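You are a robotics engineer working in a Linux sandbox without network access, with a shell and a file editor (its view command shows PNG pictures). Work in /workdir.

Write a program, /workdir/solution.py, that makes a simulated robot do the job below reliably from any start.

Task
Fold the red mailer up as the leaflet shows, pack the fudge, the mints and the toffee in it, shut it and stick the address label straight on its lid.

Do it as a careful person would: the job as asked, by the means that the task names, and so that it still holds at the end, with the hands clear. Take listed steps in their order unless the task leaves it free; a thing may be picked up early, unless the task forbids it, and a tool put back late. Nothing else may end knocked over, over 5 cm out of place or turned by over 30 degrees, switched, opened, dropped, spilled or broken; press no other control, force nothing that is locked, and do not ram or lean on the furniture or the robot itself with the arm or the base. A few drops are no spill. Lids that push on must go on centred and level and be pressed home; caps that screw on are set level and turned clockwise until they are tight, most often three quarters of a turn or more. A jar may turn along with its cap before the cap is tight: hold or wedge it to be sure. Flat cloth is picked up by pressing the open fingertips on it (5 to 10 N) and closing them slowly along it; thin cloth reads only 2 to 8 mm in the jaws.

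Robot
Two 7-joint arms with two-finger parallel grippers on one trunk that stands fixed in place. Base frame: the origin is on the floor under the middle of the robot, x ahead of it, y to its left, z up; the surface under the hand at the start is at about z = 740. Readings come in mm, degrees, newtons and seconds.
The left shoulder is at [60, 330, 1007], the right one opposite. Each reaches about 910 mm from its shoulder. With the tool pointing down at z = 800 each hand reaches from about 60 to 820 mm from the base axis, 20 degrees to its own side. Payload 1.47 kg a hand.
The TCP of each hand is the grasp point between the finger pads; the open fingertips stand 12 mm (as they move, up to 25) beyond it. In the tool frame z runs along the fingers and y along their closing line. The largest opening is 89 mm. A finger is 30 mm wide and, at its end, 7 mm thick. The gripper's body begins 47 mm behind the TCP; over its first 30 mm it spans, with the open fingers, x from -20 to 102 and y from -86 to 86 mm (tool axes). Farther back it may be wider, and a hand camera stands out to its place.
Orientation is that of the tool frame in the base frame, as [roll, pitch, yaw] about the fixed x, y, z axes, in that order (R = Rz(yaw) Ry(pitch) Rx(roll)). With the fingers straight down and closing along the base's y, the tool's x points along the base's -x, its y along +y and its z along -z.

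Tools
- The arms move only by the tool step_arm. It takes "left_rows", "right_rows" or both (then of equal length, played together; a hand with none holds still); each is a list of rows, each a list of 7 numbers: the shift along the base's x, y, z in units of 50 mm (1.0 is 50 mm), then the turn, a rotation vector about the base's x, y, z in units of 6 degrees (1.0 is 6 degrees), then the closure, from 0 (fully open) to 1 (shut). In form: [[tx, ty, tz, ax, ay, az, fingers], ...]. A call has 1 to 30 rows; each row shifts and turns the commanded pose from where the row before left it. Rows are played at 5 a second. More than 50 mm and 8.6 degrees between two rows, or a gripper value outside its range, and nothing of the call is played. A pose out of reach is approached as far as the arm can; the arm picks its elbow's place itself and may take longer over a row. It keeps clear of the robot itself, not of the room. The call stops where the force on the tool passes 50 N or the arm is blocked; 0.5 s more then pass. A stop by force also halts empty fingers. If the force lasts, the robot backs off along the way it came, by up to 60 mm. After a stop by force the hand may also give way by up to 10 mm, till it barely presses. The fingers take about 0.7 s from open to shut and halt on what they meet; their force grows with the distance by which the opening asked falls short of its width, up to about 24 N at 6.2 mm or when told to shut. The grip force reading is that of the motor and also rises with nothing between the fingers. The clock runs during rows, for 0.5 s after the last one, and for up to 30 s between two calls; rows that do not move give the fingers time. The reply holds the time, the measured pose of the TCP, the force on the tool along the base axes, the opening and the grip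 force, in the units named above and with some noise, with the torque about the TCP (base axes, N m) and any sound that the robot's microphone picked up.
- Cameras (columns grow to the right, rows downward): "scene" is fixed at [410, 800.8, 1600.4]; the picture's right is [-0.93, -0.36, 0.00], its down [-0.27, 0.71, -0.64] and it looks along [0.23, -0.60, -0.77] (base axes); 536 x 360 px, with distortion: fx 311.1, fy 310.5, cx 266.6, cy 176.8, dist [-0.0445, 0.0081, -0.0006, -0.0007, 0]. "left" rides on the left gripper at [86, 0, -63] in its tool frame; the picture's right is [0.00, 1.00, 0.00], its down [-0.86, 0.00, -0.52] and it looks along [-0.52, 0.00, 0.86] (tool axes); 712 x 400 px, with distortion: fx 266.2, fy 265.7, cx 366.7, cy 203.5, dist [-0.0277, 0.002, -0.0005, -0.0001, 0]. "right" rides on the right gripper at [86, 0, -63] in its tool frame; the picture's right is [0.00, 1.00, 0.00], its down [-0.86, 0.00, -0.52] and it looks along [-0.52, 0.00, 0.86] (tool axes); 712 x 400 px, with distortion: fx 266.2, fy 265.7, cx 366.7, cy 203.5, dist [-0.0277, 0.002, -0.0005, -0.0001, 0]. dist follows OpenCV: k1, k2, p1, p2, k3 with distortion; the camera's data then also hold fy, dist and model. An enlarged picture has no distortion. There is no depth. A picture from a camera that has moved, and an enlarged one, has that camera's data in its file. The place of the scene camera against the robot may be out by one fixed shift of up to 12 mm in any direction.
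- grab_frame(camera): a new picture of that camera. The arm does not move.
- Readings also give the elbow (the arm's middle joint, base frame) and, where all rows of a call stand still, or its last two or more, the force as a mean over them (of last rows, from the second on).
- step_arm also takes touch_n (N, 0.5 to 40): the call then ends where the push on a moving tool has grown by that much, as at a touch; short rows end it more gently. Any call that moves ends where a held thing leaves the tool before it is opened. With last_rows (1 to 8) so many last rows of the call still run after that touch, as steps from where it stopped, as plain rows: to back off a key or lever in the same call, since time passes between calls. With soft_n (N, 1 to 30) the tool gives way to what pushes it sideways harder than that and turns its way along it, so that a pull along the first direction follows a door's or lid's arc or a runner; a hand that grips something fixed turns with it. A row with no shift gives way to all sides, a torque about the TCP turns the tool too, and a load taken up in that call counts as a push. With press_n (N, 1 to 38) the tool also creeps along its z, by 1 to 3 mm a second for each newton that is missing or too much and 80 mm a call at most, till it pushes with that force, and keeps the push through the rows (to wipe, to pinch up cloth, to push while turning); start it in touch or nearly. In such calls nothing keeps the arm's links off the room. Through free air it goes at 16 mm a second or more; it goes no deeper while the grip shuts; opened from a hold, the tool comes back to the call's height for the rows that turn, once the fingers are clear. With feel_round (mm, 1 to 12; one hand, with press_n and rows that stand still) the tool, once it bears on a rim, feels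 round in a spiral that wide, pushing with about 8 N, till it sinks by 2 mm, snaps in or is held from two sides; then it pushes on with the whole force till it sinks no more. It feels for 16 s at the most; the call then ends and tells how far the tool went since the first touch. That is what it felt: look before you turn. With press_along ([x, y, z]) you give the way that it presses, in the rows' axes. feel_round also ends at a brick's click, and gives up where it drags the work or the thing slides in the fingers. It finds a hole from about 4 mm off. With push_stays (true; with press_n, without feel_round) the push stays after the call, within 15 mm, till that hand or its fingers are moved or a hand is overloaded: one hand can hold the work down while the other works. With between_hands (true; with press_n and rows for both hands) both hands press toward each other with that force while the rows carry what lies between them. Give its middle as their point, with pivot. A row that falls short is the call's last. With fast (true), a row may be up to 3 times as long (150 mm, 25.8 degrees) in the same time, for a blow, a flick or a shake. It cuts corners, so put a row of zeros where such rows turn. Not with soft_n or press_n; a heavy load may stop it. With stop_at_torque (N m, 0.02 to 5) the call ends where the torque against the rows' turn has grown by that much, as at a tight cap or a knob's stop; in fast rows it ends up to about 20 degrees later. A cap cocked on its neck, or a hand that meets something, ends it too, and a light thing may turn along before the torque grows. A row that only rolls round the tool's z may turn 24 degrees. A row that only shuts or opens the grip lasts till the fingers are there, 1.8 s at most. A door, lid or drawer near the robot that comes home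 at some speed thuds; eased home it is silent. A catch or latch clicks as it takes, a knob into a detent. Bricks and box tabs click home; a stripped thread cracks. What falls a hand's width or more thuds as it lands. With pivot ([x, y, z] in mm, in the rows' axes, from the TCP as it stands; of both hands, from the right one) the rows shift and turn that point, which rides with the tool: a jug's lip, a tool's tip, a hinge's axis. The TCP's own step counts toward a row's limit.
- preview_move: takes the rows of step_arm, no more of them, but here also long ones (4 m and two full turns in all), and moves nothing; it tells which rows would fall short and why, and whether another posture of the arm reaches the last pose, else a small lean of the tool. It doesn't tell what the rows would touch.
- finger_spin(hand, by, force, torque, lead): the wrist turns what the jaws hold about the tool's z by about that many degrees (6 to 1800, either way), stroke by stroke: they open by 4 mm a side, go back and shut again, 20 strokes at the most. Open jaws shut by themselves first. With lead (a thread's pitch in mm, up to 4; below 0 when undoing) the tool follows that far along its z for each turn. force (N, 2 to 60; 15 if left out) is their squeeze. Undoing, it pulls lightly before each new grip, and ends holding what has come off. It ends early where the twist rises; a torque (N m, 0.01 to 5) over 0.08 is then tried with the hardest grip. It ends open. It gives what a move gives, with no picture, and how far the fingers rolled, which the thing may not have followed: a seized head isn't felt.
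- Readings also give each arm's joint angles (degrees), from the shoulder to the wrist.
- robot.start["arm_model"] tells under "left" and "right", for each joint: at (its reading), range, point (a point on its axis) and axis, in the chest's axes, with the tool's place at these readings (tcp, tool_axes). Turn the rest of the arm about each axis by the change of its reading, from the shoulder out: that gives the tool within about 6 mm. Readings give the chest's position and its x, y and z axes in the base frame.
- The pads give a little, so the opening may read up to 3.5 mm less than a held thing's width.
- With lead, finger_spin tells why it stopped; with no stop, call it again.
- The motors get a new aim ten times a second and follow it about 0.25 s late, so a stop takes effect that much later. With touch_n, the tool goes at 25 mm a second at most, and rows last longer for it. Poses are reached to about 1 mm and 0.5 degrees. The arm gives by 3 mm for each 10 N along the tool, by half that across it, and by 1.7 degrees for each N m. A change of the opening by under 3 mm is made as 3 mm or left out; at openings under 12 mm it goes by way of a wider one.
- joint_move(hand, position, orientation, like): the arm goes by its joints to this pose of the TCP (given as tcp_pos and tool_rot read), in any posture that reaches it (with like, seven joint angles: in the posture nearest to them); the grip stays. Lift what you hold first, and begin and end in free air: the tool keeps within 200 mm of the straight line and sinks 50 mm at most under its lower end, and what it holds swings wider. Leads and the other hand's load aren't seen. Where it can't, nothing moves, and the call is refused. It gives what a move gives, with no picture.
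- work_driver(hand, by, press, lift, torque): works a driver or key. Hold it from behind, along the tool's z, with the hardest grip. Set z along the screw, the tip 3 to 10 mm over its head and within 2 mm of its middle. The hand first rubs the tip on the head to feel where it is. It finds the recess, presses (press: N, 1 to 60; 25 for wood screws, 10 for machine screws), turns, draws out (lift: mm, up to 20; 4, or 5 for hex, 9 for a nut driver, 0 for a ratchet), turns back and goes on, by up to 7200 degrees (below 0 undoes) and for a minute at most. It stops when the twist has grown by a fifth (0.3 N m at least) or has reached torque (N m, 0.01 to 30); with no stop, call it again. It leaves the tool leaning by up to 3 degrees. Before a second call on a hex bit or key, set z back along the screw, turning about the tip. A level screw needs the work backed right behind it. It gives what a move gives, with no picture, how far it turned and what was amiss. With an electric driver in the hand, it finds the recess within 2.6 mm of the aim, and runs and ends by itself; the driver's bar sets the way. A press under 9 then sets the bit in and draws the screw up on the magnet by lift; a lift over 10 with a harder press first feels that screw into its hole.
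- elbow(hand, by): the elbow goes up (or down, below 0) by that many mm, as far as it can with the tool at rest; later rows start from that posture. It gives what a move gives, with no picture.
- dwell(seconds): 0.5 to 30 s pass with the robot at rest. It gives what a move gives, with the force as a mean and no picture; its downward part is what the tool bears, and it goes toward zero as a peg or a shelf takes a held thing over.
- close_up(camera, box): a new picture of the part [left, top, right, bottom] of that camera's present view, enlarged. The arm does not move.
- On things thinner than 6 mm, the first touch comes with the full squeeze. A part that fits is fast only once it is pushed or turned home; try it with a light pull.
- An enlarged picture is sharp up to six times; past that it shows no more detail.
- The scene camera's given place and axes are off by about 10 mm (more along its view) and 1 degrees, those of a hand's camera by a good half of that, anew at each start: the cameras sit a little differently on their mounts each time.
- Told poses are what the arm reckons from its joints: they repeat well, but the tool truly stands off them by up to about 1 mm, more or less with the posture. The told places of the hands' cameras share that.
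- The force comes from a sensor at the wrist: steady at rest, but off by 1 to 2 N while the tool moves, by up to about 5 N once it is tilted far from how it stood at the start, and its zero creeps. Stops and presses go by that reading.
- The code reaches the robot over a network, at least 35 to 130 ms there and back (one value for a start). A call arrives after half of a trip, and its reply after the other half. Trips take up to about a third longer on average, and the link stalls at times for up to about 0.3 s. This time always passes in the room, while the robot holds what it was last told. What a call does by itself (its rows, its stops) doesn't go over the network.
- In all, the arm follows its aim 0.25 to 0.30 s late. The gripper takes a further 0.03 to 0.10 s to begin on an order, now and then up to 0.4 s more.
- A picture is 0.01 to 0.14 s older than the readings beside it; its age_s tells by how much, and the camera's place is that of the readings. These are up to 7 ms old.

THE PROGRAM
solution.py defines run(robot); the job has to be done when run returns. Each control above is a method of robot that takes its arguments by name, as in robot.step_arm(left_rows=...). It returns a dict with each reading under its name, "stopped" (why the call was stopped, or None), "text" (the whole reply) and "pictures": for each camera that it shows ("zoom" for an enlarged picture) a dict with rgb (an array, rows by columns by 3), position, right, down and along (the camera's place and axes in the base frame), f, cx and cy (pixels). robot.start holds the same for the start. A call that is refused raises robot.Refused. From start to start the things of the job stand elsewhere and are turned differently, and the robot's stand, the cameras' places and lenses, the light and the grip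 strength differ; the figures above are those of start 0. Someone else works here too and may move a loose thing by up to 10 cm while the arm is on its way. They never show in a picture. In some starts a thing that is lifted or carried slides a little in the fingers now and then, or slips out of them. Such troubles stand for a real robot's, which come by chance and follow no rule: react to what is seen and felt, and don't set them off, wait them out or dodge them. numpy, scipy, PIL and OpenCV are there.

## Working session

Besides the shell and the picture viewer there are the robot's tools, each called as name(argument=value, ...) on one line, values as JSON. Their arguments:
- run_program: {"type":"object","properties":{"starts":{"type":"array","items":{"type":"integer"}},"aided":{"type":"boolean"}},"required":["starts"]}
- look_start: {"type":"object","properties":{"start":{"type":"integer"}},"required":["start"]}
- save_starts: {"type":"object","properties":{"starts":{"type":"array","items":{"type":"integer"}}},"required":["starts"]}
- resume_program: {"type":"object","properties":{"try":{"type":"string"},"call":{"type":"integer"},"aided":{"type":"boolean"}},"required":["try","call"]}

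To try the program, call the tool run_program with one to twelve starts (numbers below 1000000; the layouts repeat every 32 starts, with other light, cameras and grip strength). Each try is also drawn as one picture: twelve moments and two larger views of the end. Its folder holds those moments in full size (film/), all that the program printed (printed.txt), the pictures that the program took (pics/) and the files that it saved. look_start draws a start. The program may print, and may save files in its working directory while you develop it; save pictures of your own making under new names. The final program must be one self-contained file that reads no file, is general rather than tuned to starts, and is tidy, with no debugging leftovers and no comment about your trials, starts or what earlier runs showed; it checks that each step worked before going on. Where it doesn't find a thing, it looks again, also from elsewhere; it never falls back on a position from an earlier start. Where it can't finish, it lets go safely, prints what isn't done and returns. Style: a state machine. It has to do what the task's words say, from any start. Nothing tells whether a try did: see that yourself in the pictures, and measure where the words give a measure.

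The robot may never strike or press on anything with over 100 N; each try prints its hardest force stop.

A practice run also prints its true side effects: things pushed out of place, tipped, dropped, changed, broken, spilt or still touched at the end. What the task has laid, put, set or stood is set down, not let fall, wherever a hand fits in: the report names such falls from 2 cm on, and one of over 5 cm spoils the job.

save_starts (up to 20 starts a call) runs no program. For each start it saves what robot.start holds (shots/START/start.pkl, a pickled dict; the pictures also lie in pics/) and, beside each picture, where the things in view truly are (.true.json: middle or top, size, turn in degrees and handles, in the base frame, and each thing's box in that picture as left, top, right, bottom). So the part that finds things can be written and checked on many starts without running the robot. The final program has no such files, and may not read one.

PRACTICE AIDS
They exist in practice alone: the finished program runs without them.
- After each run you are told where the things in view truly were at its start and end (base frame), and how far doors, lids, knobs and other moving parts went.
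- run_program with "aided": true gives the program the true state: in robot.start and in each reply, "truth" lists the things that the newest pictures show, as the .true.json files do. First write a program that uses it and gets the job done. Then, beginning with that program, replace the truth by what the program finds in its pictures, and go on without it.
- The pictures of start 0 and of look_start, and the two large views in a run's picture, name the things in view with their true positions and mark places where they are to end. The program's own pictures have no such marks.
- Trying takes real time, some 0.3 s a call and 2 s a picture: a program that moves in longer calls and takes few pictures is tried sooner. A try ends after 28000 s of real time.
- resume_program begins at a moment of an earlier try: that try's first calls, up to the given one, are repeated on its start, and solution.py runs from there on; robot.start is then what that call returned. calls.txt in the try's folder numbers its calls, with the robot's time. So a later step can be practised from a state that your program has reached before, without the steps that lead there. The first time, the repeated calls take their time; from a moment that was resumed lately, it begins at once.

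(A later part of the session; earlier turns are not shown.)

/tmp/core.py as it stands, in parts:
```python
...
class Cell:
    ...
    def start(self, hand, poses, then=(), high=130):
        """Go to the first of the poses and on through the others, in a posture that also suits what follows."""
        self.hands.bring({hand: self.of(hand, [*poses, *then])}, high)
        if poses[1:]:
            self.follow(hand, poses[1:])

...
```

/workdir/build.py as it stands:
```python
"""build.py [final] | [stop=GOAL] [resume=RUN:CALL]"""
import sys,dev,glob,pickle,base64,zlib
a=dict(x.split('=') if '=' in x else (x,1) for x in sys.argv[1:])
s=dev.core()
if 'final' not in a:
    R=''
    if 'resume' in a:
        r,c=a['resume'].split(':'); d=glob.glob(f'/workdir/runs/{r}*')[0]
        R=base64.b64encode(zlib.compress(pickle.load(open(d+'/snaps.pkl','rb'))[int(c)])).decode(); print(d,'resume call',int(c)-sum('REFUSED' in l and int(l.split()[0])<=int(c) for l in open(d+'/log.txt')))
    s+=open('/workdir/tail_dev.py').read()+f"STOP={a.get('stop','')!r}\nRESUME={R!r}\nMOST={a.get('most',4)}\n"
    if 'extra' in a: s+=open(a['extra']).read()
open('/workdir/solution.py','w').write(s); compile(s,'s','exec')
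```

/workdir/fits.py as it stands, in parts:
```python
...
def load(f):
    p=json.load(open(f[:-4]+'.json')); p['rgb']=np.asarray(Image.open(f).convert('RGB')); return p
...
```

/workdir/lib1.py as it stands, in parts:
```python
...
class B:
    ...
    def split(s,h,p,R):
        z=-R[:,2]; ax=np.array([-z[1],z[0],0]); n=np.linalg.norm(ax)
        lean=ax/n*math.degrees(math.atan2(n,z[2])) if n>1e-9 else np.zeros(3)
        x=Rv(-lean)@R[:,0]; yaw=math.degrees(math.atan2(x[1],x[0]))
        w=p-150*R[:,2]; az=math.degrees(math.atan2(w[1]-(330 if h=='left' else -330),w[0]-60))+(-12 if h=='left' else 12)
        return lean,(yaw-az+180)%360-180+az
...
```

View /workdir/pics/m.png

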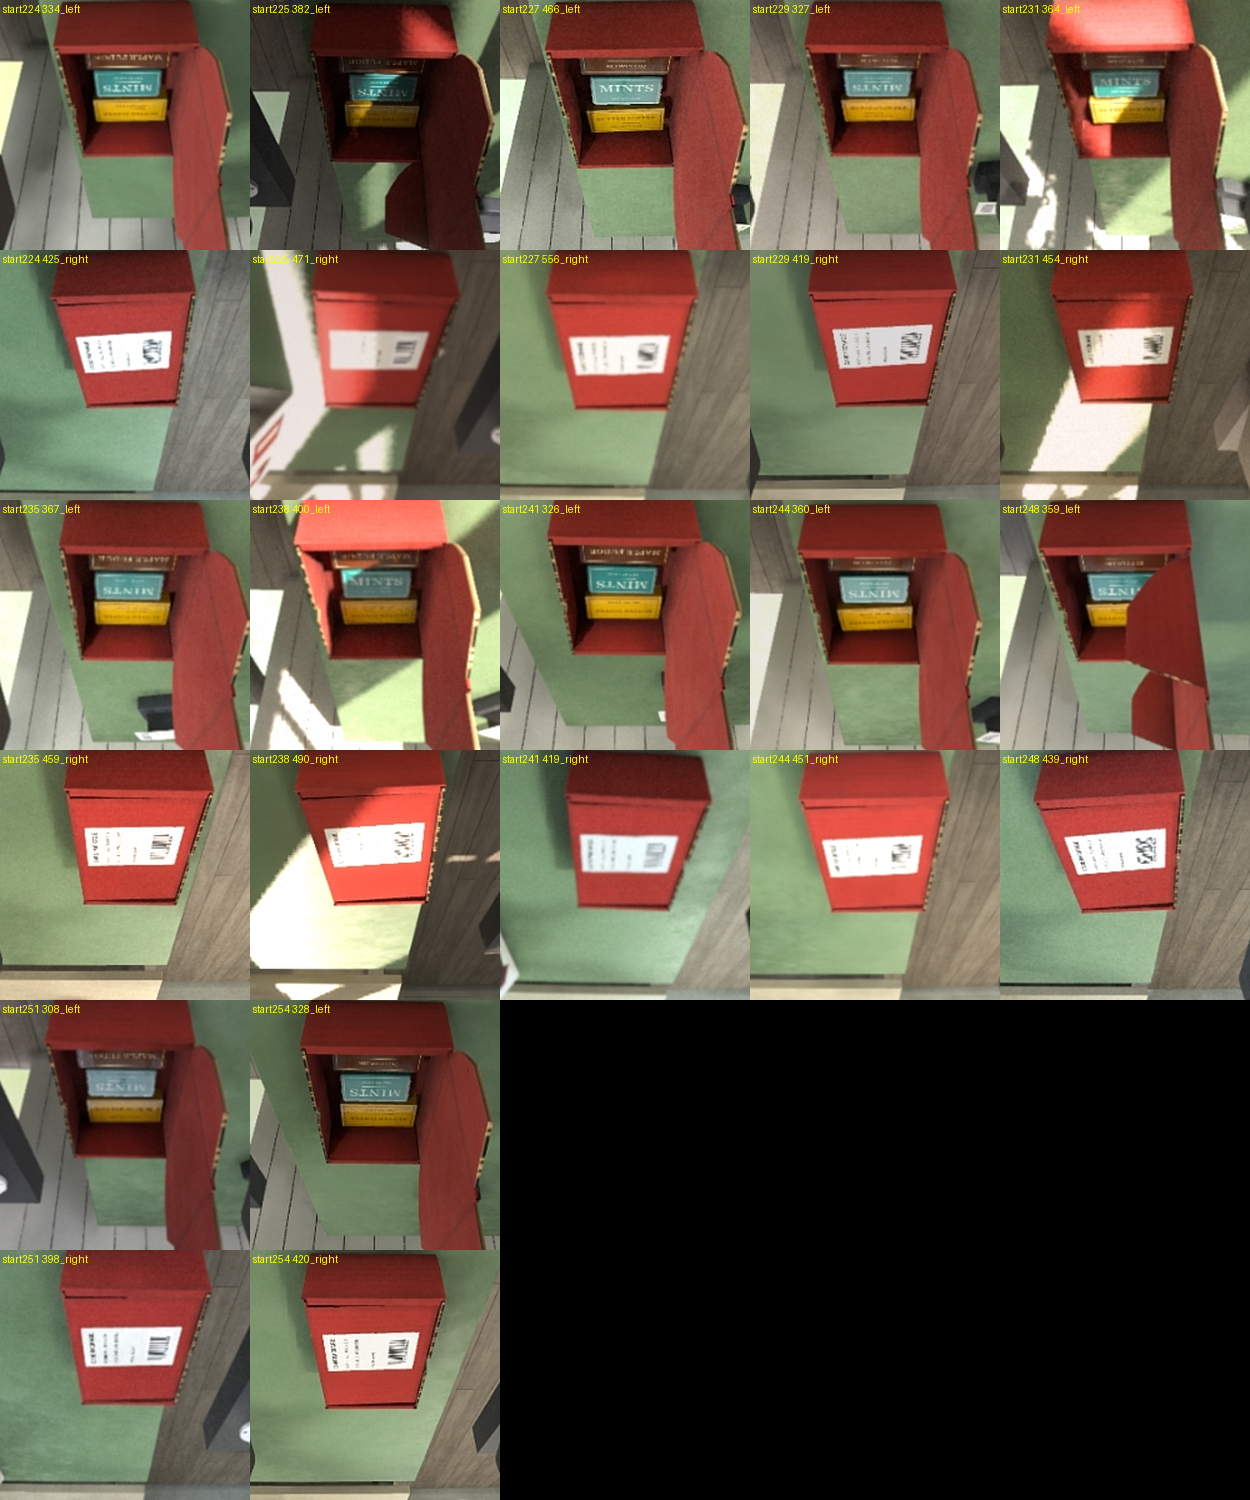

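```bash
cd /workdir && sed -n 1,110p runs/083_start231/calls.txt | awk '{printf "%s:%s:%s ", $1,$2,substr($4,1,4)} END {print ""}'; ls runs/083_start231/ runs/083_start231/film; cat src/f_plan.py
```

```text
1:2.0:step 2:2.1:grab 3:2.2:grab 4:5.9:step 5:6.0:grab 6:6.1:grab 7:9.8:step 8:9.9:grab 9:10.0:grab 10:21.0:step 11:21.1:grab 12:23.1:step 13:25.3:step 14:26.6:step 15:28.5:step 16:31.3:step 17:32.3:step 18:33.3:step 19:35.1:step 20:35.1:grab 21:39.5:step 22:39.6:grab 23:39.7:grab 24:43.0:step 25:44.2:step 26:46.0:step 27:52.6:step 28:57.2:step 29:58.3:step 30:59.3:step 31:61.7:step 32:61.8:grab 33:61.9:grab 34:64.2:step 35:64.3:grab 36:64.4:grab 37:66.7:step 38:68.2:join 39:71.0:step 40:72.2:step 41:74.0:step 42:80.7:step 43:82.5:step 44:83.5:step 45:84.5:step 46:86.9:step 47:87.0:grab 48:87.1:grab 49:89.5:step 50:91.5:join 51:93.0:step 52:94.5:join 53:97.5:step 54:98.7:step 55:100.5:step 56:107.2:step 57:108.6:step 58:109.6:step 59:110.8:step 60:113.4:step 61:113.5:grab 62:113.6:grab 63:116.5:step 64:117.7:step 65:119.5:step 66:126.1:step 67:130.3:step 68:134.5:step 69:143.3:step 70:143.4:grab 71:143.5:grab 72:145.5:step 73:145.6:grab 74:145.7:grab 75:148.4:step 76:149.6:step 77:151.4:step 78:154.0:step 79:155.1:step 80:156.3:step 81:158.3:step 82:158.4:grab 83:158.5:grab 84:160.5:step 85:163.8:join 86:166.6:step 87:167.8:step 88:169.6:step 89:171.5:step 90:172.5:step 91:173.5:step 92:175.5:step 93:175.6:grab 94:175.7:grab 95:178.5:step 96:179.7:step 97:181.4:step 98:182.9:step 99:183.9:step 100:184.9:step 101:186.9:step 102:187.0:grab 103:187.1:grab 104:191.3:step 105:194.7:step 106:196.2:step 107:198.9:join 108:201.5:step 109:202.9:step 110:206.3:step 
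runs/083_start231/:
calls.txt
film
film.png
pics
printed.txt
solution.py

runs/083_start231/film:
00_0s.png
01_46s.png
02_71s.png
03_113s.png
04_160s.png
05_201s.png
06_282s.png
07_361s.png
08_499s.png
09_692s.png
10_774s.png
11_906s.png
# ------------------------------------------------------------------ room on the table

def hand_points(gap):
    """Points on the outside of fingers, gripper, camera and wrist, in the tool's axes from the fingertips."""
    half, reach, gaps = gap / 2, finger_reach(gap), [0, 30, 60, OPEN]
    knuckle = np.array([13, half + 15, -44])
    elbow = np.array([13, ramp(gap, gaps, [54, 67, 80, 89]), ramp(gap, gaps, [-43, -50, -60, -72]) - reach])
    both = [(15, half, 0), (15, half + 7, 0), (9, half + 13, -10), *np.linspace(knuckle, elbow, 6),
            (31, 52, -75), (31, 52, -140)] + [(x, y, z) for x, y in ((48, 20), (20, 48)) for z in (-190, -250, -310)]
    one = [(-60, 21, -105), (-60, 21, -150), (75, 20, -90), (100, 20, -88), (116, 20, -118)]
    points = np.array(both + [(-x, y, z) for x, y, z in both] + one, float)
    return np.vstack([points, points * [1, -1, 1]])


def swept(poses):
    """Points on the hand all along its way."""
    return np.vstack([pose.tip + hand_points(pose.gap) @ pose.axes.T for pose in densely(poses, 20, 10)])


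class Obstacle:
    """A thing with a convex footprint, which may lean away from the robot."""

    def __init__(self, corners, height, lean=0.0):
        self.corners, self.height, self.lean = cv2.convexHull(np.float32(corners))[:, 0], height, lean
        sides = np.roll(self.corners, -1, 0) - self.corners
        self.normals = sides[:, ::-1] * [1, -1] / np.linalg.norm(sides, axis=1)[:, None]

    def distances(self, points):
        z = points[..., 2] - TABLE
        flat = points[..., :2] - self.lean * z[..., None] * [1, 0]
        return np.maximum((flat @ self.normals.T - (self.corners * self.normals).sum(1)).max(-1), z - self.height)


def block(state, size):
    return Obstacle(block_faces(state, size)[0].rim[:, :2], size[2])


def room(points, obstacles):
    """How far the points keep from the obstacles."""
    return min((float(obstacle.distances(points).min()) for obstacle in obstacles), default=999.0)


def pinch(clearance, enough=25):
    """A cost that grows as the clearance gets scarce."""
    return max(0.0, enough - clearance) ** 2


def square(x, y):
    return Frame(x, y, -90)


def part_way(a, b, share):
    return Frame(a.x + (b.x - a.x) * share, a.y + (b.y - a.y) * share, a.yaw + wrap(b.yaw - a.yaw) * share)


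def frames_along(route, step=15, twist=4):
    frames = [route[0]]
    for a, b in zip(route, route[1:]):
        shift, angle = a.offset(b)
        count = math.ceil(max(shift / step, angle / twist))
        frames += [part_way(a, b, k / count) for k in range(1, count + 1)]
    return frames


def mailer_swept(state, route):
    """Points on the mailer all along its way over the table."""
    rim = frame_of(state).local(np.vstack([face.rim[::3] for face in mailer_faces(state)]))
    return np.vstack([frame.world(rim) for frame in frames_along(route)])


def joined(*ways):
    return [pose for way in ways for pose in way]


# What one hand sweeps at the table's edge, and what either hand sweeps later on, in the mailer's frame.
LID_WORK = swept([WATCH] + UNDER_LID + LID_ARC[:1] + [BESIDE_LID] + BACK_WALL_DOWN + BACK_WALL_FREE)
BOX_WORK = np.vstack([swept([WATCH] + way) for way in (
    joined(*ear_fold(1), *ear_fold(-1), BEHIND_LID), TO_SIDE + UNDER_SIDE + SIDE_UP, joined(*wing_fold()))])


def work_points(frame, points, hands=HANDS):
    return np.vstack([frame.world(points * [SIDE[hand], 1, 1]) for hand in hands])


def work_places(edge, fixed):
    """Where the walls are raised, with the front wall over the table's edge, and where the rest is done."""
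    flat = np.vstack([face.rim[::2] for face in mailer_faces({"x": 0, "y": 0, "yaw": 0})]) - [0, 0, TABLE]
    lateral = np.arange(-110, 111, 10.0)

    def first_cost(frame):
        lid = max(room(work_points(frame, LID_WORK, [hand]), fixed) for hand in HANDS)
        return pinch(room(frame.world(flat), fixed)) + pinch(lid) + (frame.y / 8) ** 2

    first = min((square(edge[0] + edge[1] * y - OVERHANG, y) for y in lateral), key=first_cost)

    def second_cost(frame):
        cramped = pinch(frame.x - abs(frame.y), 415) / 16 + (frame.y / 10) ** 2 + pinch(frame.x - first.x, 12) / 2
        return pinch(room(work_points(frame, BOX_WORK), fixed)) + cramped + frame.offset(first)[0] / 10

    depths = np.arange(first.x, max(first.x + 13, 480), 12)
    return first, min((square(x, y) for x in depths for y in lateral), key=second_cost)


def drag_route(state, goal, edge, fixed, loose):
    """Shift, turn, shift: the way of the mailer that keeps best off the other things and on the table."""
    start = frame_of(state)
    angle = start.offset(goal)[1]
    routes = [[start, goal]] * (angle <= 45) + [
        [start, Frame(*(spot - Frame(0, 0, start.yaw).world([0, 40, 0]))[:2], start.yaw),
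         Frame(*(spot - Frame(0, 0, goal.yaw).world([0, 40, 0]))[:2], goal.yaw), goal]
        for spot in [start.world([0, 40, 0])] + [np.array([edge[0] + x, y, 0]) for x in range(120, 281, 40)
                                                 for y in range(-160, 161, 40)]]

    def cost(route):
        points = mailer_swept(state, route)
        nearest = min(frame.world([(0, -10, 0), (0, 55, 0)])[:, 0].min() for frame in frames_along(route))
        return (3 * pinch(room(points, fixed)) + sum(60 * (room(points, [thing]) < 8) for thing in loose)
                + pinch(nearest - edge[0], 55) + pinch(points[:, 0].min(), 170)
                + sum(a.offset(b)[0] for a, b in zip(route, route[1:])) / 5)

    return min(routes, key=cost)


def stretch(state):
    """How far a thing lies from the nearer shoulder."""
    return math.hypot(state["x"] - 60, abs(state["y"]) - 330)


def slide_way(state, goal):
    """Shut fingers on top of a sweet take it along."""
    axes = tool(math.copysign(90, state["y"]), -ramp(stretch(state), [600, 830], [0, 35]))
    return [Pose(np.array([spot["x"], spot["y"], TABLE + z]), axes, 0.0)
            for spot, z in ((state, 110), (state, 22), (goal, 22), (goal, 110))]


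def grasps(state, size):
    """The ways to take a sweet by its narrow sides, from either end."""
    return [Frame(state["x"], state["y"], state["yaw"] + quarter).place(
        [at(0, 0, z, PACKER, size[1] + 22) for z in (120, 30, 5.5)]) for quarter in (-90, 90)]


def parking_place(state, size, busy, others, tall, edge):
    """The nearest place to slide a sweet to where it is clear of the busy points and can be gripped."""
    busy, rim = busy[busy[:, 2] < TABLE + size[2] + 20], outline([(size[0] / 2, -size[1] / 2), size[:2] / 2])
    rim = frame_of(state).world(np.c_[rim, np.zeros(len(rim))])
    least = min(5, room(rim, others + tall))

    def cost(goal):
        shift = np.array([goal["x"] - state["x"], goal["y"] - state["y"], 0])
        path = np.vstack([rim + shift * t for t in np.linspace(0, 1, 8)])
        return (3 * pinch(room(path, others + tall), least) + pinch(room(busy, [block(goal, size)]), 18)
                + pinch(max(room(swept(way), others + tall) for way in grasps(goal, size)), 15)
                + pinch(room(swept(slide_way(state, goal)), tall), 10) + np.linalg.norm(shift) / 10
                + pinch(goal["x"] - edge[0], 50) + pinch(530 - abs(goal["y"]), 0) + pinch(620 - stretch(goal), 0))

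    return min(({**state, "x": state["x"] + far * cosd(way), "y": state["y"] + far * sind(way)}
                for far in (25, 50, 80, 110, 150, 200, 250) for way in range(0, 360, 30)), key=cost)
```

View /workdir/runs/083_start231/film.png

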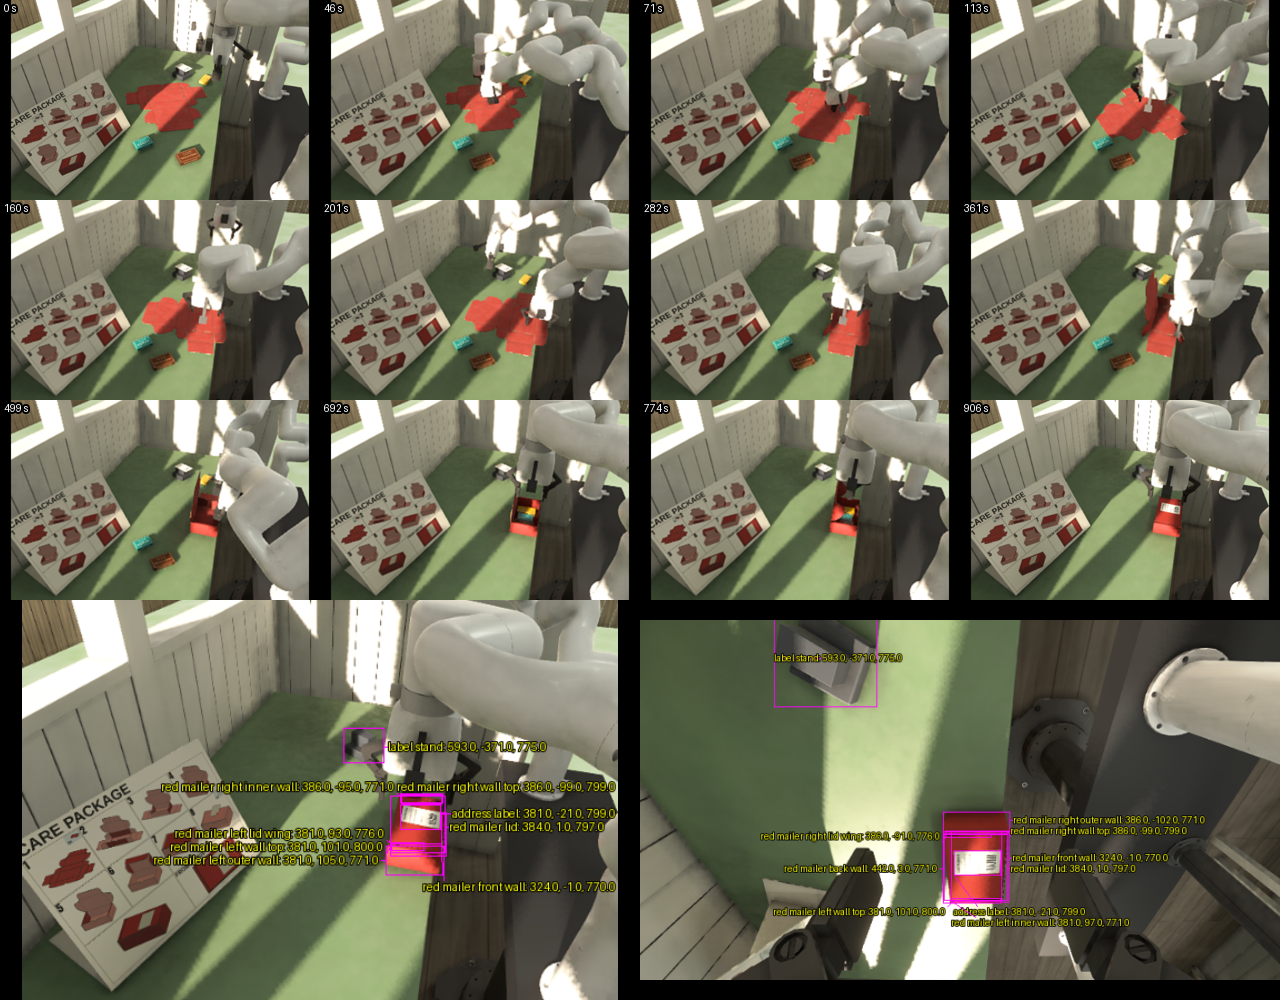

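```bash
cd /workdir && cat > solution.py <<'EOF'
def run(robot):
    print(robot.start["text"][:2500])
    print([(t["name"], t.get("centre"), t.get("yaw")) for t in robot.start.get("truth", [])][:3])
    for c in ("scene", "left", "right"):
        r = robot.grab_frame(camera=c)
    print([(t["name"], t.get("centre"), t.get("yaw")) for t in r.get("truth", []) if t["name"] == "red mailer"])
EOF
echo ok
```

```text
ok
```

resume_program(try="083_start231", call=66, aided=true)

```text
start 231: the program ran to its end; ended at 126 s after 3 calls; force stops 1, the hardest at 50 N; side effects: care box is still touched; care box front is still touched; picture: runs/084_start231/film.png
truly, at the start (base frame, mm): red mailer middle [635.0, -140.0, 741.0], turned 26.0 degrees; fudge middle [434.0, 257.0, 749.0], turned 39.0 degrees; red mailer inside top [633.0, -137.0, 743.0], turned 26.0 degrees; mints middle [633.0, 243.0, 749.0], turned 46.0 degrees; toffee middle [441.0, -362.0, 749.0], turned -107.0 degrees; address label middle [586.0, -366.0, 810.0], turned -121.0 degrees; red mailer left front ear middle [559.0, -273.0, 741.0], turned to -0.0 degrees (shut 90.0, open 0.0); red mailer left inner wall middle [458.0, -226.0, 741.0], turned to 0.0 degrees (shut 90.0, open 0.0); label stand middle [593.0, -371.0, 775.0], turned -121.0 degrees; red mailer left wall top middle [486.0, -212.0, 741.0], turned to 0.0 degrees (shut 90.0, open 0.0); red mailer left outer wall middle [515.0, -198.0, 741.0], turned to -0.0 degrees (shut 90.0, open 0.0); red mailer left back ear middle [483.0, -117.0, 741.0], turned to 0.0 degrees (shut 90.0, open 0.0); red mailer front wall middle [673.0, -219.0, 741.0], turned to 0.0 degrees (shut 90.0, open 0.0); red mailer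 tuck flap middle [523.0, 91.0, 741.0], turned to -0.0 degrees (shut 90.0, open 0.0); red mailer left lid wing middle [456.0, -32.0, 741.0], turned to 0.0 degrees (shut 90.0, open 0.0); red mailer back wall middle [596.0, -61.0, 741.0], turned to -0.0 degrees (shut 90.0, open 0.0)
truly, at the end (base frame, mm): red mailer middle [455.0, -26.0, 742.0], turned -71.0 degrees; fudge middle [528.0, 311.0, 749.0], turned 39.0 degrees; red mailer inside top [458.0, -25.0, 743.0], turned -71.0 degrees; mints middle [633.0, 243.0, 749.0], turned 46.0 degrees; address label middle [586.0, -366.0, 810.0], turned -121.0 degrees; red mailer front wall middle [371.0, -54.0, 742.0], turned to -0.0 degrees (shut 90.0, open 0.0); red mailer left outer wall middle [412.0, 100.0, 742.0], turned to 0.0 degrees (shut 90.0, open 0.0); red mailer left back ear middle [496.0, 121.0, 742.0], turned to 0.6 degrees (shut 90.0, open 0.0); red mailer right front ear middle [413.0, -173.0, 742.0], turned to 0.8 degrees (shut 90.0, open 0.0); red mailer left wall top middle [402.0, 130.0, 742.0], turned to 0.1 degrees (shut 90.0, open 0.0); red mailer back wall middle [538.0, 2.0, 741.0], turned to 0.0 degrees (shut 90.0, open 0.0); red mailer left inner wall middle [391.0, 160.0, 742.0], turned to -0.0 degrees (shut 90.0, open 0.0); red mailer left front ear middle [332.0, 66.0, 742.0], turned to 0.1 degrees (shut 90.0, open 0.0); red mailer right outer wall middle [497.0, -151.0, 742.0], turned to 0.0 degrees (shut 90.0, open 0.0); red mailer left lid wing middle [585.0, 138.0, 742.0], turned to 0.5 degrees (shut 90.0, open 0.0); red mailer right wall top middle [508.0, -182.0, 742.0], turned to 0.0 degrees (shut 90.0, open 0.0)
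truly, parts that move: red mailer left front ear turns from 90 (shut) to 0 (open) degrees: -0 at the start, -0 to 0.1 on the way, 0.1 at the end; red mailer left inner wall turns from 90 (shut) to 0 (open) degrees: 0 at the start, 0 to 0 on the way, -0 at the end; red mailer left wall top turns from 90 (shut) to 0 (open) degrees: 0 at the start, 0 to 0.2 on the way, 0.1 at the end; red mailer left outer wall turns from 90 (shut) to 0 (open) degrees: -0 at the start, -0 to 0.1 on the way, 0 at the end; red mailer left back ear turns from 90 (shut) to 0 (open) degrees: 0 at the start, 0 to 0.6 on the way, 0.6 at the end; red mailer front wall turns from 90 (shut) to 0 (open) degrees: 0 at the start, -0.2 to 0.1 on the way, -0 at the end; red mailer tuck flap turns from 90 (shut) to 0 (open) degrees: -0 at the start, -0 to 0.1 on the way, 0.1 at the end; red mailer left lid wing turns from 90 (shut) to 0 (open) degrees: 0 at the start, 0 to 0.5 on the way, 0.5 at the end
clock: 126.1
left_tcp_pos: [455.1, 72.3, 768.8]
left_tool_rot: [179.8, 7.6, 67.3]
left_force: [-0.7, 0.4, 2.8]
left_moment: [0.15, 0.02, 0.0]
left_finger_gap: 0.0
left_gripper_force: 22.0
left_joint angles: [12.2, 20.4, 18.4, 129.6, 2.4, 29.9, 94.8]
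left_elbow: [202.0, 281.9, 1264.0]
right_tcp_pos: [382.4, -101.1, 769.3]
right_tool_rot: [-179.5, 8.1, -113.0]
right_force: [-1.7, 0.0, 2.2]
right_moment: [-0.03, -0.01, -0.02]
right_finger_gap: 0.0
right_gripper_force: 22.2
right_joint angles: [155.2, -12.9, -125.6, 150.0, -20.7, 16.8, 160.8]
right_elbow: [163.8, -331.1, 1285.9]
left joints allow a turn about the tool's z of: [310.0, -90.0]
right joints allow a turn about the tool's z of: [20.0, -360.0]
chest position: [-0.0, 0.1, 1007.2]
chest axes: [[1.0, 0.0, 0.0], [0.0, 1.0, 0.0], [0.0, 0.0, 1.0]]
stops so far: 1, the hardest at 50 N
stopped in row 30 (right hand): the force on the tool passed its limit at 50 N (the readings are from after the stop); the commanded pose is now the measured one
[('red mailer', [455.0, -26.0, 741.0], -71.0), ('fudge', [528.0, 311.0, 749.0], 39.0), ('red mailer inside', None, -71.0)]
[('red mailer', [455.0, -26.0, 741.0], -71.0)]
```

```bash
cd /workdir && python3 build.py most=12 stop="pack the sweets"
```

```text
(no output)
```

run_program(starts=[227,248], aided=true)

```text
start 227: the program ran to its end; ended at 666 s after 291 calls; force stops 0; side effects: none; picture: runs/085_start227/film.png
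truly, at the start (base frame, mm): red mailer middle [542.0, 93.0, 741.0], turned -84.0 degrees; fudge middle [764.0, 316.0, 749.0], turned 36.0 degrees; red mailer inside top [546.0, 93.0, 743.0], turned -84.0 degrees; mints middle [511.0, 415.0, 749.0], turned 114.0 degrees; toffee middle [857.0, -85.0, 749.0], turned -29.0 degrees; address label middle [682.0, -317.0, 810.0], turned -108.0 degrees; red mailer right wall top middle [558.0, -71.0, 741.0], turned to 0.0 degrees (shut 90.0, open 0.0); red mailer right inner wall middle [561.0, -103.0, 741.0], turned to 0.0 degrees (shut 90.0, open 0.0); red mailer right outer wall middle [555.0, -39.0, 741.0], turned to -0.0 degrees (shut 90.0, open 0.0); red mailer right front ear middle [468.0, -41.0, 741.0], turned to -0.0 degrees (shut 90.0, open 0.0); red mailer right back ear middle [641.0, -24.0, 741.0], turned to 0.0 degrees (shut 90.0, open 0.0); red mailer left inner wall middle [522.0, 289.0, 741.0], turned to 0.0 degrees (shut 90.0, open 0.0); red mailer left wall top middle [525.0, 257.0, 741.0], turned to 0.0 degrees (shut 90.0, open 0.0); red mailer left front ear middle [443.0, 210.0, 741.0], turned to -0.0 degrees (shut 90.0, open 0.0); red mailer left outer wall middle [528.0, 225.0, 741.0], turned to -0.0 degrees (shut 90.0, open 0.0); red mailer front wall middle [454.0, 84.0, 741.0], turned to 0.0 degrees (shut 90.0, open 0.0)
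truly, at the end (base frame, mm): red mailer middle [518.0, 30.0, 741.0], turned -91.0 degrees; fudge middle [519.0, 84.0, 752.0], turned -2.0 degrees; red mailer inside top [522.0, 30.0, 743.0], turned -91.0 degrees; mints middle [518.0, 28.0, 752.0], turned -2.0 degrees; toffee middle [518.0, -25.0, 752.0], turned 0.0 degrees; address label middle [682.0, -317.0, 810.0], turned -108.0 degrees; red mailer left lid wing middle [578.0, 142.0, 858.0], turned to 0.0 degrees (shut 90.0, open 0.0); red mailer left wall top middle [519.0, 130.0, 800.0], turned to 88.1 degrees (shut 90.0, open 0.0); red mailer tuck flap middle [575.0, 29.0, 940.0], turned to -0.9 degrees (shut 90.0, open 0.0); red mailer right lid wing middle [553.0, -63.0, 858.0], turned to 89.9 degrees (shut 90.0, open 0.0); red mailer left outer wall middle [520.0, 133.0, 771.0], turned to 89.5 degrees (shut 90.0, open 0.0); red mailer left inner wall middle [519.0, 126.0, 771.0], turned to 91.2 degrees (shut 90.0, open 0.0); red mailer right wall top middle [516.0, -70.0, 800.0], turned to 89.6 degrees (shut 90.0, open 0.0); red mailer lid middle [576.0, 29.0, 857.0], turned to 0.9 degrees (shut 90.0, open 0.0); red mailer right front ear middle [483.0, -70.0, 769.0], turned to 89.5 degrees (shut 90.0, open 0.0); red mailer right outer wall middle [516.0, -74.0, 771.0], turned to 89.5 degrees (shut 90.0, open 0.0)
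truly, parts that move: red mailer right wall top turns from 90 (shut) to 0 (open) degrees: 0 at the start, 0 to 97.6 on the way, 89.6 at the end; red mailer right inner wall turns from 90 (shut) to 0 (open) degrees: 0 at the start, 0 to 109.6 on the way, 89.7 at the end; red mailer right outer wall turns from 90 (shut) to 0 (open) degrees: -0 at the start, -0 to 90.4 on the way, 89.5 at the end; red mailer right front ear turns from 90 (shut) to 0 (open) degrees: -0 at the start, -75.4 to 172 on the way, 89.5 at the end; red mailer right back ear turns from 90 (shut) to 0 (open) degrees: 0 at the start, -48 to 171.1 on the way, 89.5 at the end; red mailer left inner wall turns from 90 (shut) to 0 (open) degrees: 0 at the start, 0 to 110.4 on the way, 91.2 at the end; red mailer left wall top turns from 90 (shut) to 0 (open) degrees: 0 at the start, -0.6 to 93.2 on the way, 88.1 at the end; red mailer left front ear turns from 90 (shut) to 0 (open) degrees: -0 at the start, -75.4 to 172 on the way, 89.5 at the end
0 0s survey
11 14s clear_table
11 14s place_blank
     met[88, 93, 89] (502,5,-89) err(1,-0,0)
34 56s lift_lid
     met[81] (501,4,-88) err(1,-2,-1) back=43/44 lid=1/9
48 96s crease_back
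     met[84] (491,4,-91) err(0,-1,0) back=88/89 lid=1/1 Lbe=-25/-24 Rbe=-28/-24
64 135s crease_front
     met[80] (487,3,-88) err(0,-0,0) front=84/84 Lfe=-35/-35 Rfe=-36/-35
83 186s fold_ears
     met[73, 82] (510,28,-90) err(1,-3,-0) Rfe=90/90 Rbe=90/89
109 250s fold_ears
     met[83] (511,28,-90) err(1,-2,-0) Lfe=89/90 Lbe=89/89
132 311s fold_side
     met[77] (514,26,-91) err(-1,-2,-0) front=89/90 Louter=90/90 Ltop=86/88 Linner=94/91
167 388s fold_side
     met[90] (516,29,-91) err(1,-1,-0) Router=90/90 Rtop=86/90 Rinner=94/90
201 464s pack
     met[84] (516,29,-91) err(1,-0,-0)
220 505s pack
233 530s pack
     met[87] (516,29,-91) err(1,-1,-0)
257 579s pack
     met[84] (516,29,-91) err(1,-1,-0)
274 613s fold_wing
     met[82] (519,29,-91) err(1,-1,0) Rwing=76/90
Not done: fold the wings, shut the lid, stick on the label
end 291 665.8

start 248: the program ran to its end; ended at 660 s after 296 calls; force stops 0; side effects: none; picture: runs/085_start248/film.png
truly, at the start (base frame, mm): red mailer middle [588.0, 4.0, 741.0], turned -87.0 degrees; fudge middle [600.0, 343.0, 749.0], turned 98.0 degrees; red mailer inside top [592.0, 4.0, 743.0], turned -87.0 degrees; mints middle [815.0, 242.0, 749.0], turned 176.0 degrees; toffee middle [566.0, -326.0, 749.0], turned 50.0 degrees; address label middle [692.0, -392.0, 810.0], turned -90.0 degrees; red mailer right front ear middle [508.0, -127.0, 741.0], turned to -0.0 degrees (shut 90.0, open 0.0); red mailer left front ear middle [495.0, 125.0, 741.0], turned to -0.0 degrees (shut 90.0, open 0.0); red mailer right inner wall middle [599.0, -193.0, 741.0], turned to 0.0 degrees (shut 90.0, open 0.0); red mailer right wall top middle [597.0, -161.0, 741.0], turned to 0.0 degrees (shut 90.0, open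 0.0); red mailer right outer wall middle [595.0, -129.0, 741.0], turned to -0.0 degrees (shut 90.0, open 0.0); red mailer front wall middle [501.0, -1.0, 741.0], turned to 0.0 degrees (shut 90.0, open 0.0); red mailer left outer wall middle [581.0, 136.0, 741.0], turned to -0.0 degrees (shut 90.0, open 0.0); red mailer left wall top middle [580.0, 168.0, 741.0], turned to 0.0 degrees (shut 90.0, open 0.0); red mailer left inner wall middle [578.0, 200.0, 741.0], turned to 0.0 degrees (shut 90.0, open 0.0); red mailer right back ear middle [682.0, -118.0, 741.0], turned to 0.0 degrees (shut 90.0, open 0.0)
truly, at the end (base frame, mm): red mailer middle [571.0, 12.0, 741.0], turned -88.0 degrees; fudge middle [575.0, 66.0, 752.0], turned 1.0 degrees; red mailer inside top [575.0, 13.0, 743.0], turned -88.0 degrees; mints middle [574.0, 13.0, 752.0], turned -177.0 degrees; toffee middle [577.0, -43.0, 752.0], turned -177.0 degrees; address label middle [692.0, -392.0, 810.0], turned -90.0 degrees; red mailer left lid wing middle [626.0, 128.0, 858.0], turned to 0.0 degrees (shut 90.0, open 0.0); red mailer left wall top middle [567.0, 112.0, 800.0], turned to 88.4 degrees (shut 90.0, open 0.0); red mailer right lid wing middle [613.0, -78.0, 858.0], turned to 89.0 degrees (shut 90.0, open 0.0); red mailer right wall top middle [575.0, -88.0, 800.0], turned to 89.3 degrees (shut 90.0, open 0.0); red mailer tuck flap middle [632.0, 15.0, 940.0], turned to 0.4 degrees (shut 90.0, open 0.0); red mailer left outer wall middle [567.0, 116.0, 771.0], turned to 89.5 degrees (shut 90.0, open 0.0); red mailer left inner wall middle [567.0, 109.0, 771.0], turned to 90.8 degrees (shut 90.0, open 0.0); red mailer right front ear middle [542.0, -89.0, 769.0], turned to 89.5 degrees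 (shut 90.0, open 0.0); red mailer right outer wall middle [576.0, -91.0, 771.0], turned to 89.5 degrees (shut 90.0, open 0.0); red mailer right inner wall middle [575.0, -84.0, 771.0], turned to 90.0 degrees (shut 90.0, open 0.0)
truly, parts that move: red mailer right front ear turns from 90 (shut) to 0 (open) degrees: -0 at the start, -72.1 to 172 on the way, 89.5 at the end; red mailer left front ear turns from 90 (shut) to 0 (open) degrees: -0 at the start, -72.1 to 172 on the way, 89.5 at the end; red mailer right inner wall turns from 90 (shut) to 0 (open) degrees: 0 at the start, 0 to 109.7 on the way, 90 at the end; red mailer right wall top turns from 90 (shut) to 0 (open) degrees: 0 at the start, 0 to 97.8 on the way, 89.3 at the end; red mailer right outer wall turns from 90 (shut) to 0 (open) degrees: -0 at the start, -0 to 90.4 on the way, 89.5 at the end; red mailer front wall turns from 90 (shut) to 0 (open) degrees: 0 at the start, -3.7 to 159.6 on the way, 89.7 at the end; red mailer left outer wall turns from 90 (shut) to 0 (open) degrees: -0 at the start, -0.2 to 90.5 on the way, 89.5 at the end; red mailer left wall top turns from 90 (shut) to 0 (open) degrees: 0 at the start, -0.5 to 95.7 on the way, 88.4 at the end
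0 0s survey
9 9s clear_table
20 34s clear_table
20 34s place_blank
     met[93, 94, 93] (552,0,-89) err(-1,-1,-0)
41 60s lift_lid
     met[89] (551,-1,-90) err(-1,-1,-0) back=43/44
55 101s crease_back
     met[92] (543,-2,-93) err(-1,-2,0) back=91/91 Lbe=-34/-33 Rbe=-33/-33
72 143s crease_front
     met[91] (533,-2,-88) err(-1,-1,1) front=83/83 back=85/85 Lfe=-34/-34 Rfe=-33/-34
91 194s fold_ears
     met[85, 90] (564,11,-89) err(0,-1,-0) back=90/90 Rfe=91/90 Rbe=90/89
117 260s fold_ears
     met[90] (564,11,-89) err(0,-1,0) Lfe=90/90 Lbe=90/88
140 322s fold_side
     met[88] (568,11,-89) err(0,-2,-0) front=88/89 Louter=90/90 Ltop=86/89 Linner=94/91
175 398s fold_side
     met[86] (573,14,-88) err(2,2,-0) Router=90/90 Rtop=86/89 Rinner=94/90
210 473s pack
     met[93] (572,12,-88) err(-0,-0,-0)
227 509s pack
     met[91] (572,12,-88) err(-0,-0,-0)
249 552s pack
260 570s pack
     met[88] (571,11,-88) err(-1,-1,0)
279 607s fold_wing
     met[89] (571,12,-87) err(0,-0,1) Rwing=93/89
Not done: fold the wings, shut the lid, stick on the label
end 296 660.4
```

```bash
cd /workdir && awk '$1>=195 && $1<=400 {printf "%s:%s:%s ", $1,$2,substr($4,1,4)} END {print ""}' runs/083_start227/calls.txt; python3 - <<'EOF'
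import json,glob
for f in sorted(glob.glob('/workdir/runs/083_start227/pics/*.json')):
    n=int(f.split('/')[-1].split('_')[0])
    if 230<n<460:
        d=json.load(open(f)); print(f.split('/')[-1][:-5],[round(x) for x in d['position']],end=' | ')
EOF
echo; ls runs/083_start227/film
```

```text
195:448.0:step 196:450.2:step 197:451.8:step 198:454.1:step 199:455.5:step 200:457.5:step 201:458.7:step 202:460.4:step 203:461.8:step 204:463.0:step 205:463.0:grab 206:465.3:step 207:471.2:join 208:473.4:step 209:473.4:grab 210:473.5:grab 211:476.8:step 212:481.9:join 213:485.1:step 214:485.1:grab 215:486.7:step 216:488.3:step 217:489.3:step 218:490.4:step 219:491.4:step 220:495.6:step 221:514.1:step 222:519.2:join 223:527.4:step 224:527.5:grab 225:527.5:grab 226:529.8:step 227:534.9:join 228:538.0:step 229:538.1:grab 230:541.2:step 231:547.1:join 232:549.7:step 233:550.5:step 234:563.6:step 235:568.0:join 236:576.2:step 237:576.3:grab 238:576.3:grab 239:578.6:step 240:583.6:join 241:586.8:step 242:586.9:grab 243:590.1:step 244:595.9:join 245:598.4:step 246:599.2:step 247:612.2:step 248:615.8:join 249:624.0:step 250:624.0:grab 251:624.1:grab 252:626.3:step 253:631.4:join 254:634.6:step 255:634.6:grab 256:637.8:step 257:643.6:join 258:645.8:step 259:646.6:step 260:648.0:step 261:660.5:step 262:663.9:join 263:672.0:step 264:672.1:grab 265:672.2:grab 266:674.4:step 267:679.5:join 268:683.2:step 269:683.2:grab 270:686.4:step 271:692.2:join 272:694.8:step 273:695.5:step 274:708.3:step 275:712.8:join 276:721.0:step 277:721.0:grab 278:721.1:grab 279:723.3:step 280:728.4:join 281:732.1:step 282:732.1:grab 283:735.3:step 284:741.1:join 285:743.6:step 286:744.4:step 287:757.4:step 288:761.1:join 289:769.3:step 290:769.3:grab 291:769.4:grab 292:771.6:step 293:776.7:join 294:780.4:step 295:780.4:grab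 296:783.6:step 297:789.5:join 298:791.9:step 299:792.7:step 300:805.6:step 301:809.0:join 302:817.2:step 303:817.3:grab 304:817.4:grab 305:819.6:step 306:824.7:join 307:827.9:step 308:827.9:grab 309:831.1:step 310:837.0:join 311:839.5:step 312:840.3:step 313:841.7:step 314:854.5:step 315:857.9:join 316:866.0:step 317:866.1:grab 318:866.1:grab 319:868.5:step 320:873.6:join 321:876.7:step 322:876.8:grab 323:879.5:step 324:880.4:step 325:881.1:step 326:881.2:grab 327:885.2:step 328:889.6:join 329:893.2:step 330:893.2:grab 331:895.3:step 332:897.5:step 333:898.7:step 334:900.4:step 335:904.6:step 336:905.6:step 337:906.6:step 338:907.7:step 339:907.7:grab 340:910.9:step 341:916.0:join 342:919.0:step 343:919.0:grab 344:920.6:step 345:922.2:step 346:923.1:step 347:924.3:step 348:929.3:step 349:930.1:step 350:933.7:step 351:934.9:step 352:936.7:step 353:936.7:grab 354:939.1:step 355:944.9:join 356:946.8:step 357:946.9:grab 358:947.0:grab 359:950.0:step 360:951.5:join 361:955.7:step 362:955.7:grab 363:957.9:step 364:960.1:step 365:961.3:step 366:963.0:step 367:968.0:step 368:969.1:step 369:970.2:step 370:971.2:step 371:971.2:grab 372:974.1:step 373:979.1:join 374:981.9:step 375:982.0:grab 376:983.6:step 377:985.2:step 378:986.2:step 379:987.4:step 380:991.8:step 381:992.5:step 382:996.2:step 383:997.4:step 384:999.1:step 385:999.2:grab 386:1001.1:step 387:1002.3:step 388:1004.2:step 389:1005.4:step 390:1006.5:step 391:1009.3:step 392:1015.7:join 393:1017.9:step 394:1018.0:grab 395:1018.0:grab 396:1024.7:step 397:1024.8:grab 398:1026.4:step 399:1028.0:step 400:1029.0:step 
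246_right [368, -87, 935] | 251_left [513, 323, 992] | 252_right [512, -271, 990] | 256_left [682, 256, 925] | 267_left [515, 326, 991] | 268_right [516, -270, 990] | 272_left [684, 260, 925] | 282_left [515, 325, 990] | 283_right [515, -270, 990] | 287_left [684, 262, 924] | 296_left [515, 326, 992] | 297_right [515, -270, 990] | 301_left [684, 261, 925] | 311_left [516, 325, 991] | 312_right [516, -270, 990] | 317_left [684, 261, 925] | 326_left [516, 325, 992] | 327_right [516, -270, 989] | 331_left [684, 261, 925] | 340_left [514, 325, 992] | 341_right [516, -270, 990] | 345_left [685, 260, 925] | 354_left [516, 326, 991] | 355_right [516, -270, 990] | 359_left [683, 261, 924] | 369_left [515, 324, 990] | 370_right [516, -270, 990] | 374_left [684, 261, 924] | 378_left [740, 246, 1025] | 382_left [800, 471, 917] | 392_left [626, 570, 916] | 396_left [578, 426, 924] | 406_left [406, 66, 924] | 410_left [516, 325, 991] | 411_right [516, -270, 990] | 416_right [814, -172, 911] | 425_right [595, -298, 910] | 429_right [559, -156, 924] | 439_right [407, -11, 924] | 449_left [516, 325, 991] | 450_right [516, -271, 990] | 452_left [549, 324, 926] | 
00_0s.png
01_41s.png
02_90s.png
03_135s.png
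04_198s.png
05_274s.png
06_423s.png
07_612s.png
08_761s.png
09_900s.png
10_1113s.png
11_1271s.png
```

```bash
cd /workdir && awk '$1>=125 && $1<=260 {printf "%s:%s:%s ", $1,$2,substr($4,1,4)} END {print ""}' runs/083_start248/calls.txt; grep "latch" runs/085_start248/log.txt | cut -c1-170
```

```text
125:284.2:step 126:287.6:step 127:289.4:step 128:290.3:step 129:295.5:step 130:298.2:step 131:300.2:step 132:303.2:step 133:305.1:step 134:306.4:step 135:307.6:step 136:310.8:step 137:317.5:join 138:319.7:step 139:319.8:grab 140:319.8:grab 141:322.8:step 142:327.1:step 143:329.3:step 144:331.2:step 145:337.1:join 146:339.7:step 147:340.8:step 148:342.6:step 149:345.9:step 150:349.1:step 151:353.2:step 152:354.8:step 153:356.6:step 154:359.4:step 155:360.2:step 156:361.7:step 157:364.1:step 158:365.4:step 159:368.4:step 160:369.6:step 161:371.7:step 162:373.1:step 163:375.4:step 164:377.0:step 165:378.9:step 166:380.1:step 167:381.9:step 168:383.2:step 169:384.4:step 170:384.4:grab 171:386.4:step 172:392.3:join 173:394.5:step 174:394.5:grab 175:394.6:grab 176:398.4:step 177:402.8:step 178:404.7:step 179:406.8:step 180:412.7:join 181:415.3:step 182:416.2:step 183:418.0:step 184:421.4:step 185:424.5:step 186:428.7:step 187:430.3:step 188:432.1:step 189:434.6:step 190:435.4:step 191:436.7:step 192:439.1:step 193:440.4:step 194:443.4:step 195:444.6:step 196:446.7:step 197:448.3:step 198:450.6:step 199:452.0:step 200:453.9:step 201:455.1:step 202:457.0:step 203:458.4:step 204:459.5:step 205:459.6:grab 206:461.8:step 207:467.8:join 208:470.1:step 209:470.1:grab 210:470.2:grab 211:478.0:step 212:478.1:grab 213:479.4:step 214:481.0:step 215:482.0:step 216:483.1:step 217:488.5:step 218:489.2:step 219:492.9:step 220:494.0:step 221:495.8:step 222:495.8:grab 223:498.5:step 224:504.1:join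 225:506.3:step 226:506.3:grab 227:506.4:grab 228:511.9:step 229:511.9:grab 230:513.5:step 231:515.1:step 232:516.0:step 233:517.2:step 234:523.6:step 235:524.5:step 236:528.1:step 237:529.3:step 238:531.0:step 239:531.1:grab 240:533.0:step 241:534.2:step 242:536.1:step 243:537.3:step 244:538.2:step 245:540.9:step 246:546.5:join 247:548.9:step 248:548.9:grab 249:549.0:grab 250:552.4:step 251:552.4:grab 252:554.3:step 253:556.5:step 254:557.8:step 255:559.5:step 256:563.7:step 257:564.6:step 258:565.7:step 259:566.7:step 260:566.7:grab 
152 357s step_ fold_side:1562 latch:1587 |l [-95.  -7.  18.] F[ 3. -4. 16.] g24.0
153 359s step_ fold_side:1562 latch:1590 jaws:308 |l [-96.  -7.  19.] F[ 1. -1. 16.] g18.8
154 362s step_ fold_side:1562 latch:1591 |l [-99.  20.  32.] F[ 0. -0.  1.] g14.0 q[ 144 -46 -114 128 -115  49 -71] NOTE stopped in row 8 (left hand): the held thing left
155 362s step_ fold_side:1562 latch:1591 |l [-99.  21.  33.] F[ 1. -2.  0.] g14.0
156 364s step_ fold_side:1562 latch:1592 jaws:308 |l [-99.  22.  33.] F[ 1. -2.  0.] g12.8
157 366s step_ fold_side:1562 latch:1593 press:312 |l [-97.  23.  27.] F[ 0. -3. 12.] g12.8
158 368s step_ fold_side:1562 latch:1594 |l [-98.  23.  25.] F[-1. -2. 16.] g15.2
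159 371s step_ fold_side:1562 latch:1587 |l [-102.  -10.    7.] F[0. 3. 2.] g9.6
160 372s step_ fold_side:1562 latch:1590 jaws:308 |l [-102.  -10.    7.] F[-0.  1.  2.] g13.2
161 374s step_ fold_side:1562 latch:1591 |l [-102.   20.   29.] F[0. 0. 0.] g13.6
162 376s step_ fold_side:1562 latch:1592 jaws:308 |l [-101.   20.   29.] F[ 1. -0.  0.] g10.0
163 378s step_ fold_side:1562 latch:1593 press:312 |l [-100.   19.   24.] F[-1. -5. 16.] g10.0 NOTE heard: click, click
164 380s step_ fold_side:1562 latch:1594 |l [-100.   19.   23.] F[-2. -3. 19.] g14.8
165 382s step_ fold_side:1562 latch:1596 press:312 |l [-100.   19.   23.] F[-2. -4. 21.] g14.8
187 434s step_ fold_side:1562 latch:1587 |r [92. -8. 21.] F[-7. -4. 17.] g24.0
188 435s step_ fold_side:1562 latch:1590 jaws:308 |r [92. -7. 21.] F[-7. -1. 16.] g21.2
189 438s step_ fold_side:1562 latch:1591 |r [96. 19. 33.] F[-3. -1.  1.] g13.2 q[ 149 -46 -117 125 -114  47 -72] NOTE stopped in row 8 (right hand): the held thing left t
190 438s step_ fold_side:1562 latch:1591 |r [97. 20. 34.] F[-5. -3.  0.] g13.2
191 440s step_ fold_side:1562 latch:1592 jaws:308 |r [97. 20. 34.] F[-4. -3.  1.] g12.8
192 442s step_ fold_side:1562 latch:1593 press:312 |r [96. 22. 27.] F[-2. -3. 12.] g13.2
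193 444s step_ fold_side:1562 latch:1594 |r [96. 22. 26.] F[-1. -3. 16.] g14.8
194 447s step_ fold_side:1562 latch:1587 |r [101.  -9.   8.] F[-4.  2.  1.] g9.2
195 448s step_ fold_side:1562 latch:1590 jaws:308 |r [102.  -9.   8.] F[-2.  1.  1.] g14.0
196 450s step_ fold_side:1562 latch:1591 |r [101.  18.  30.] F[-5. -2. -1.] g14.0 NOTE heard: click, click
197 452s step_ fold_side:1562 latch:1592 jaws:308 |r [100.  18.  29.] F[-5. -2. -0.] g11.2
198 454s step_ fold_side:1562 latch:1593 press:312 |r [98. 19. 25.] F[-2. -5. 16.] g10.4
199 455s step_ fold_side:1562 latch:1594 |r [99. 19. 25.] F[-1. -6. 19.] g14.4
200 457s step_ fold_side:1562 latch:1596 press:312 |r [99. 19. 24.] F[-1. -6. 22.] g14.4
```

```bash
cd /workdir && cat > solution.py <<'EOF'
def run(robot):
    print([l for l in robot.start["text"].split("\n") if "heard" in l or "force" in l])
    seen = {}
    for c in ("scene", "left", "right"):
        for t in robot.grab_frame(camera=c).get("truth", []):
            seen[t["name"]] = t.get("now")
    print({k[11:]: v for k, v in seen.items() if "right" in k})
EOF
echo ok
```

```text
ok
```

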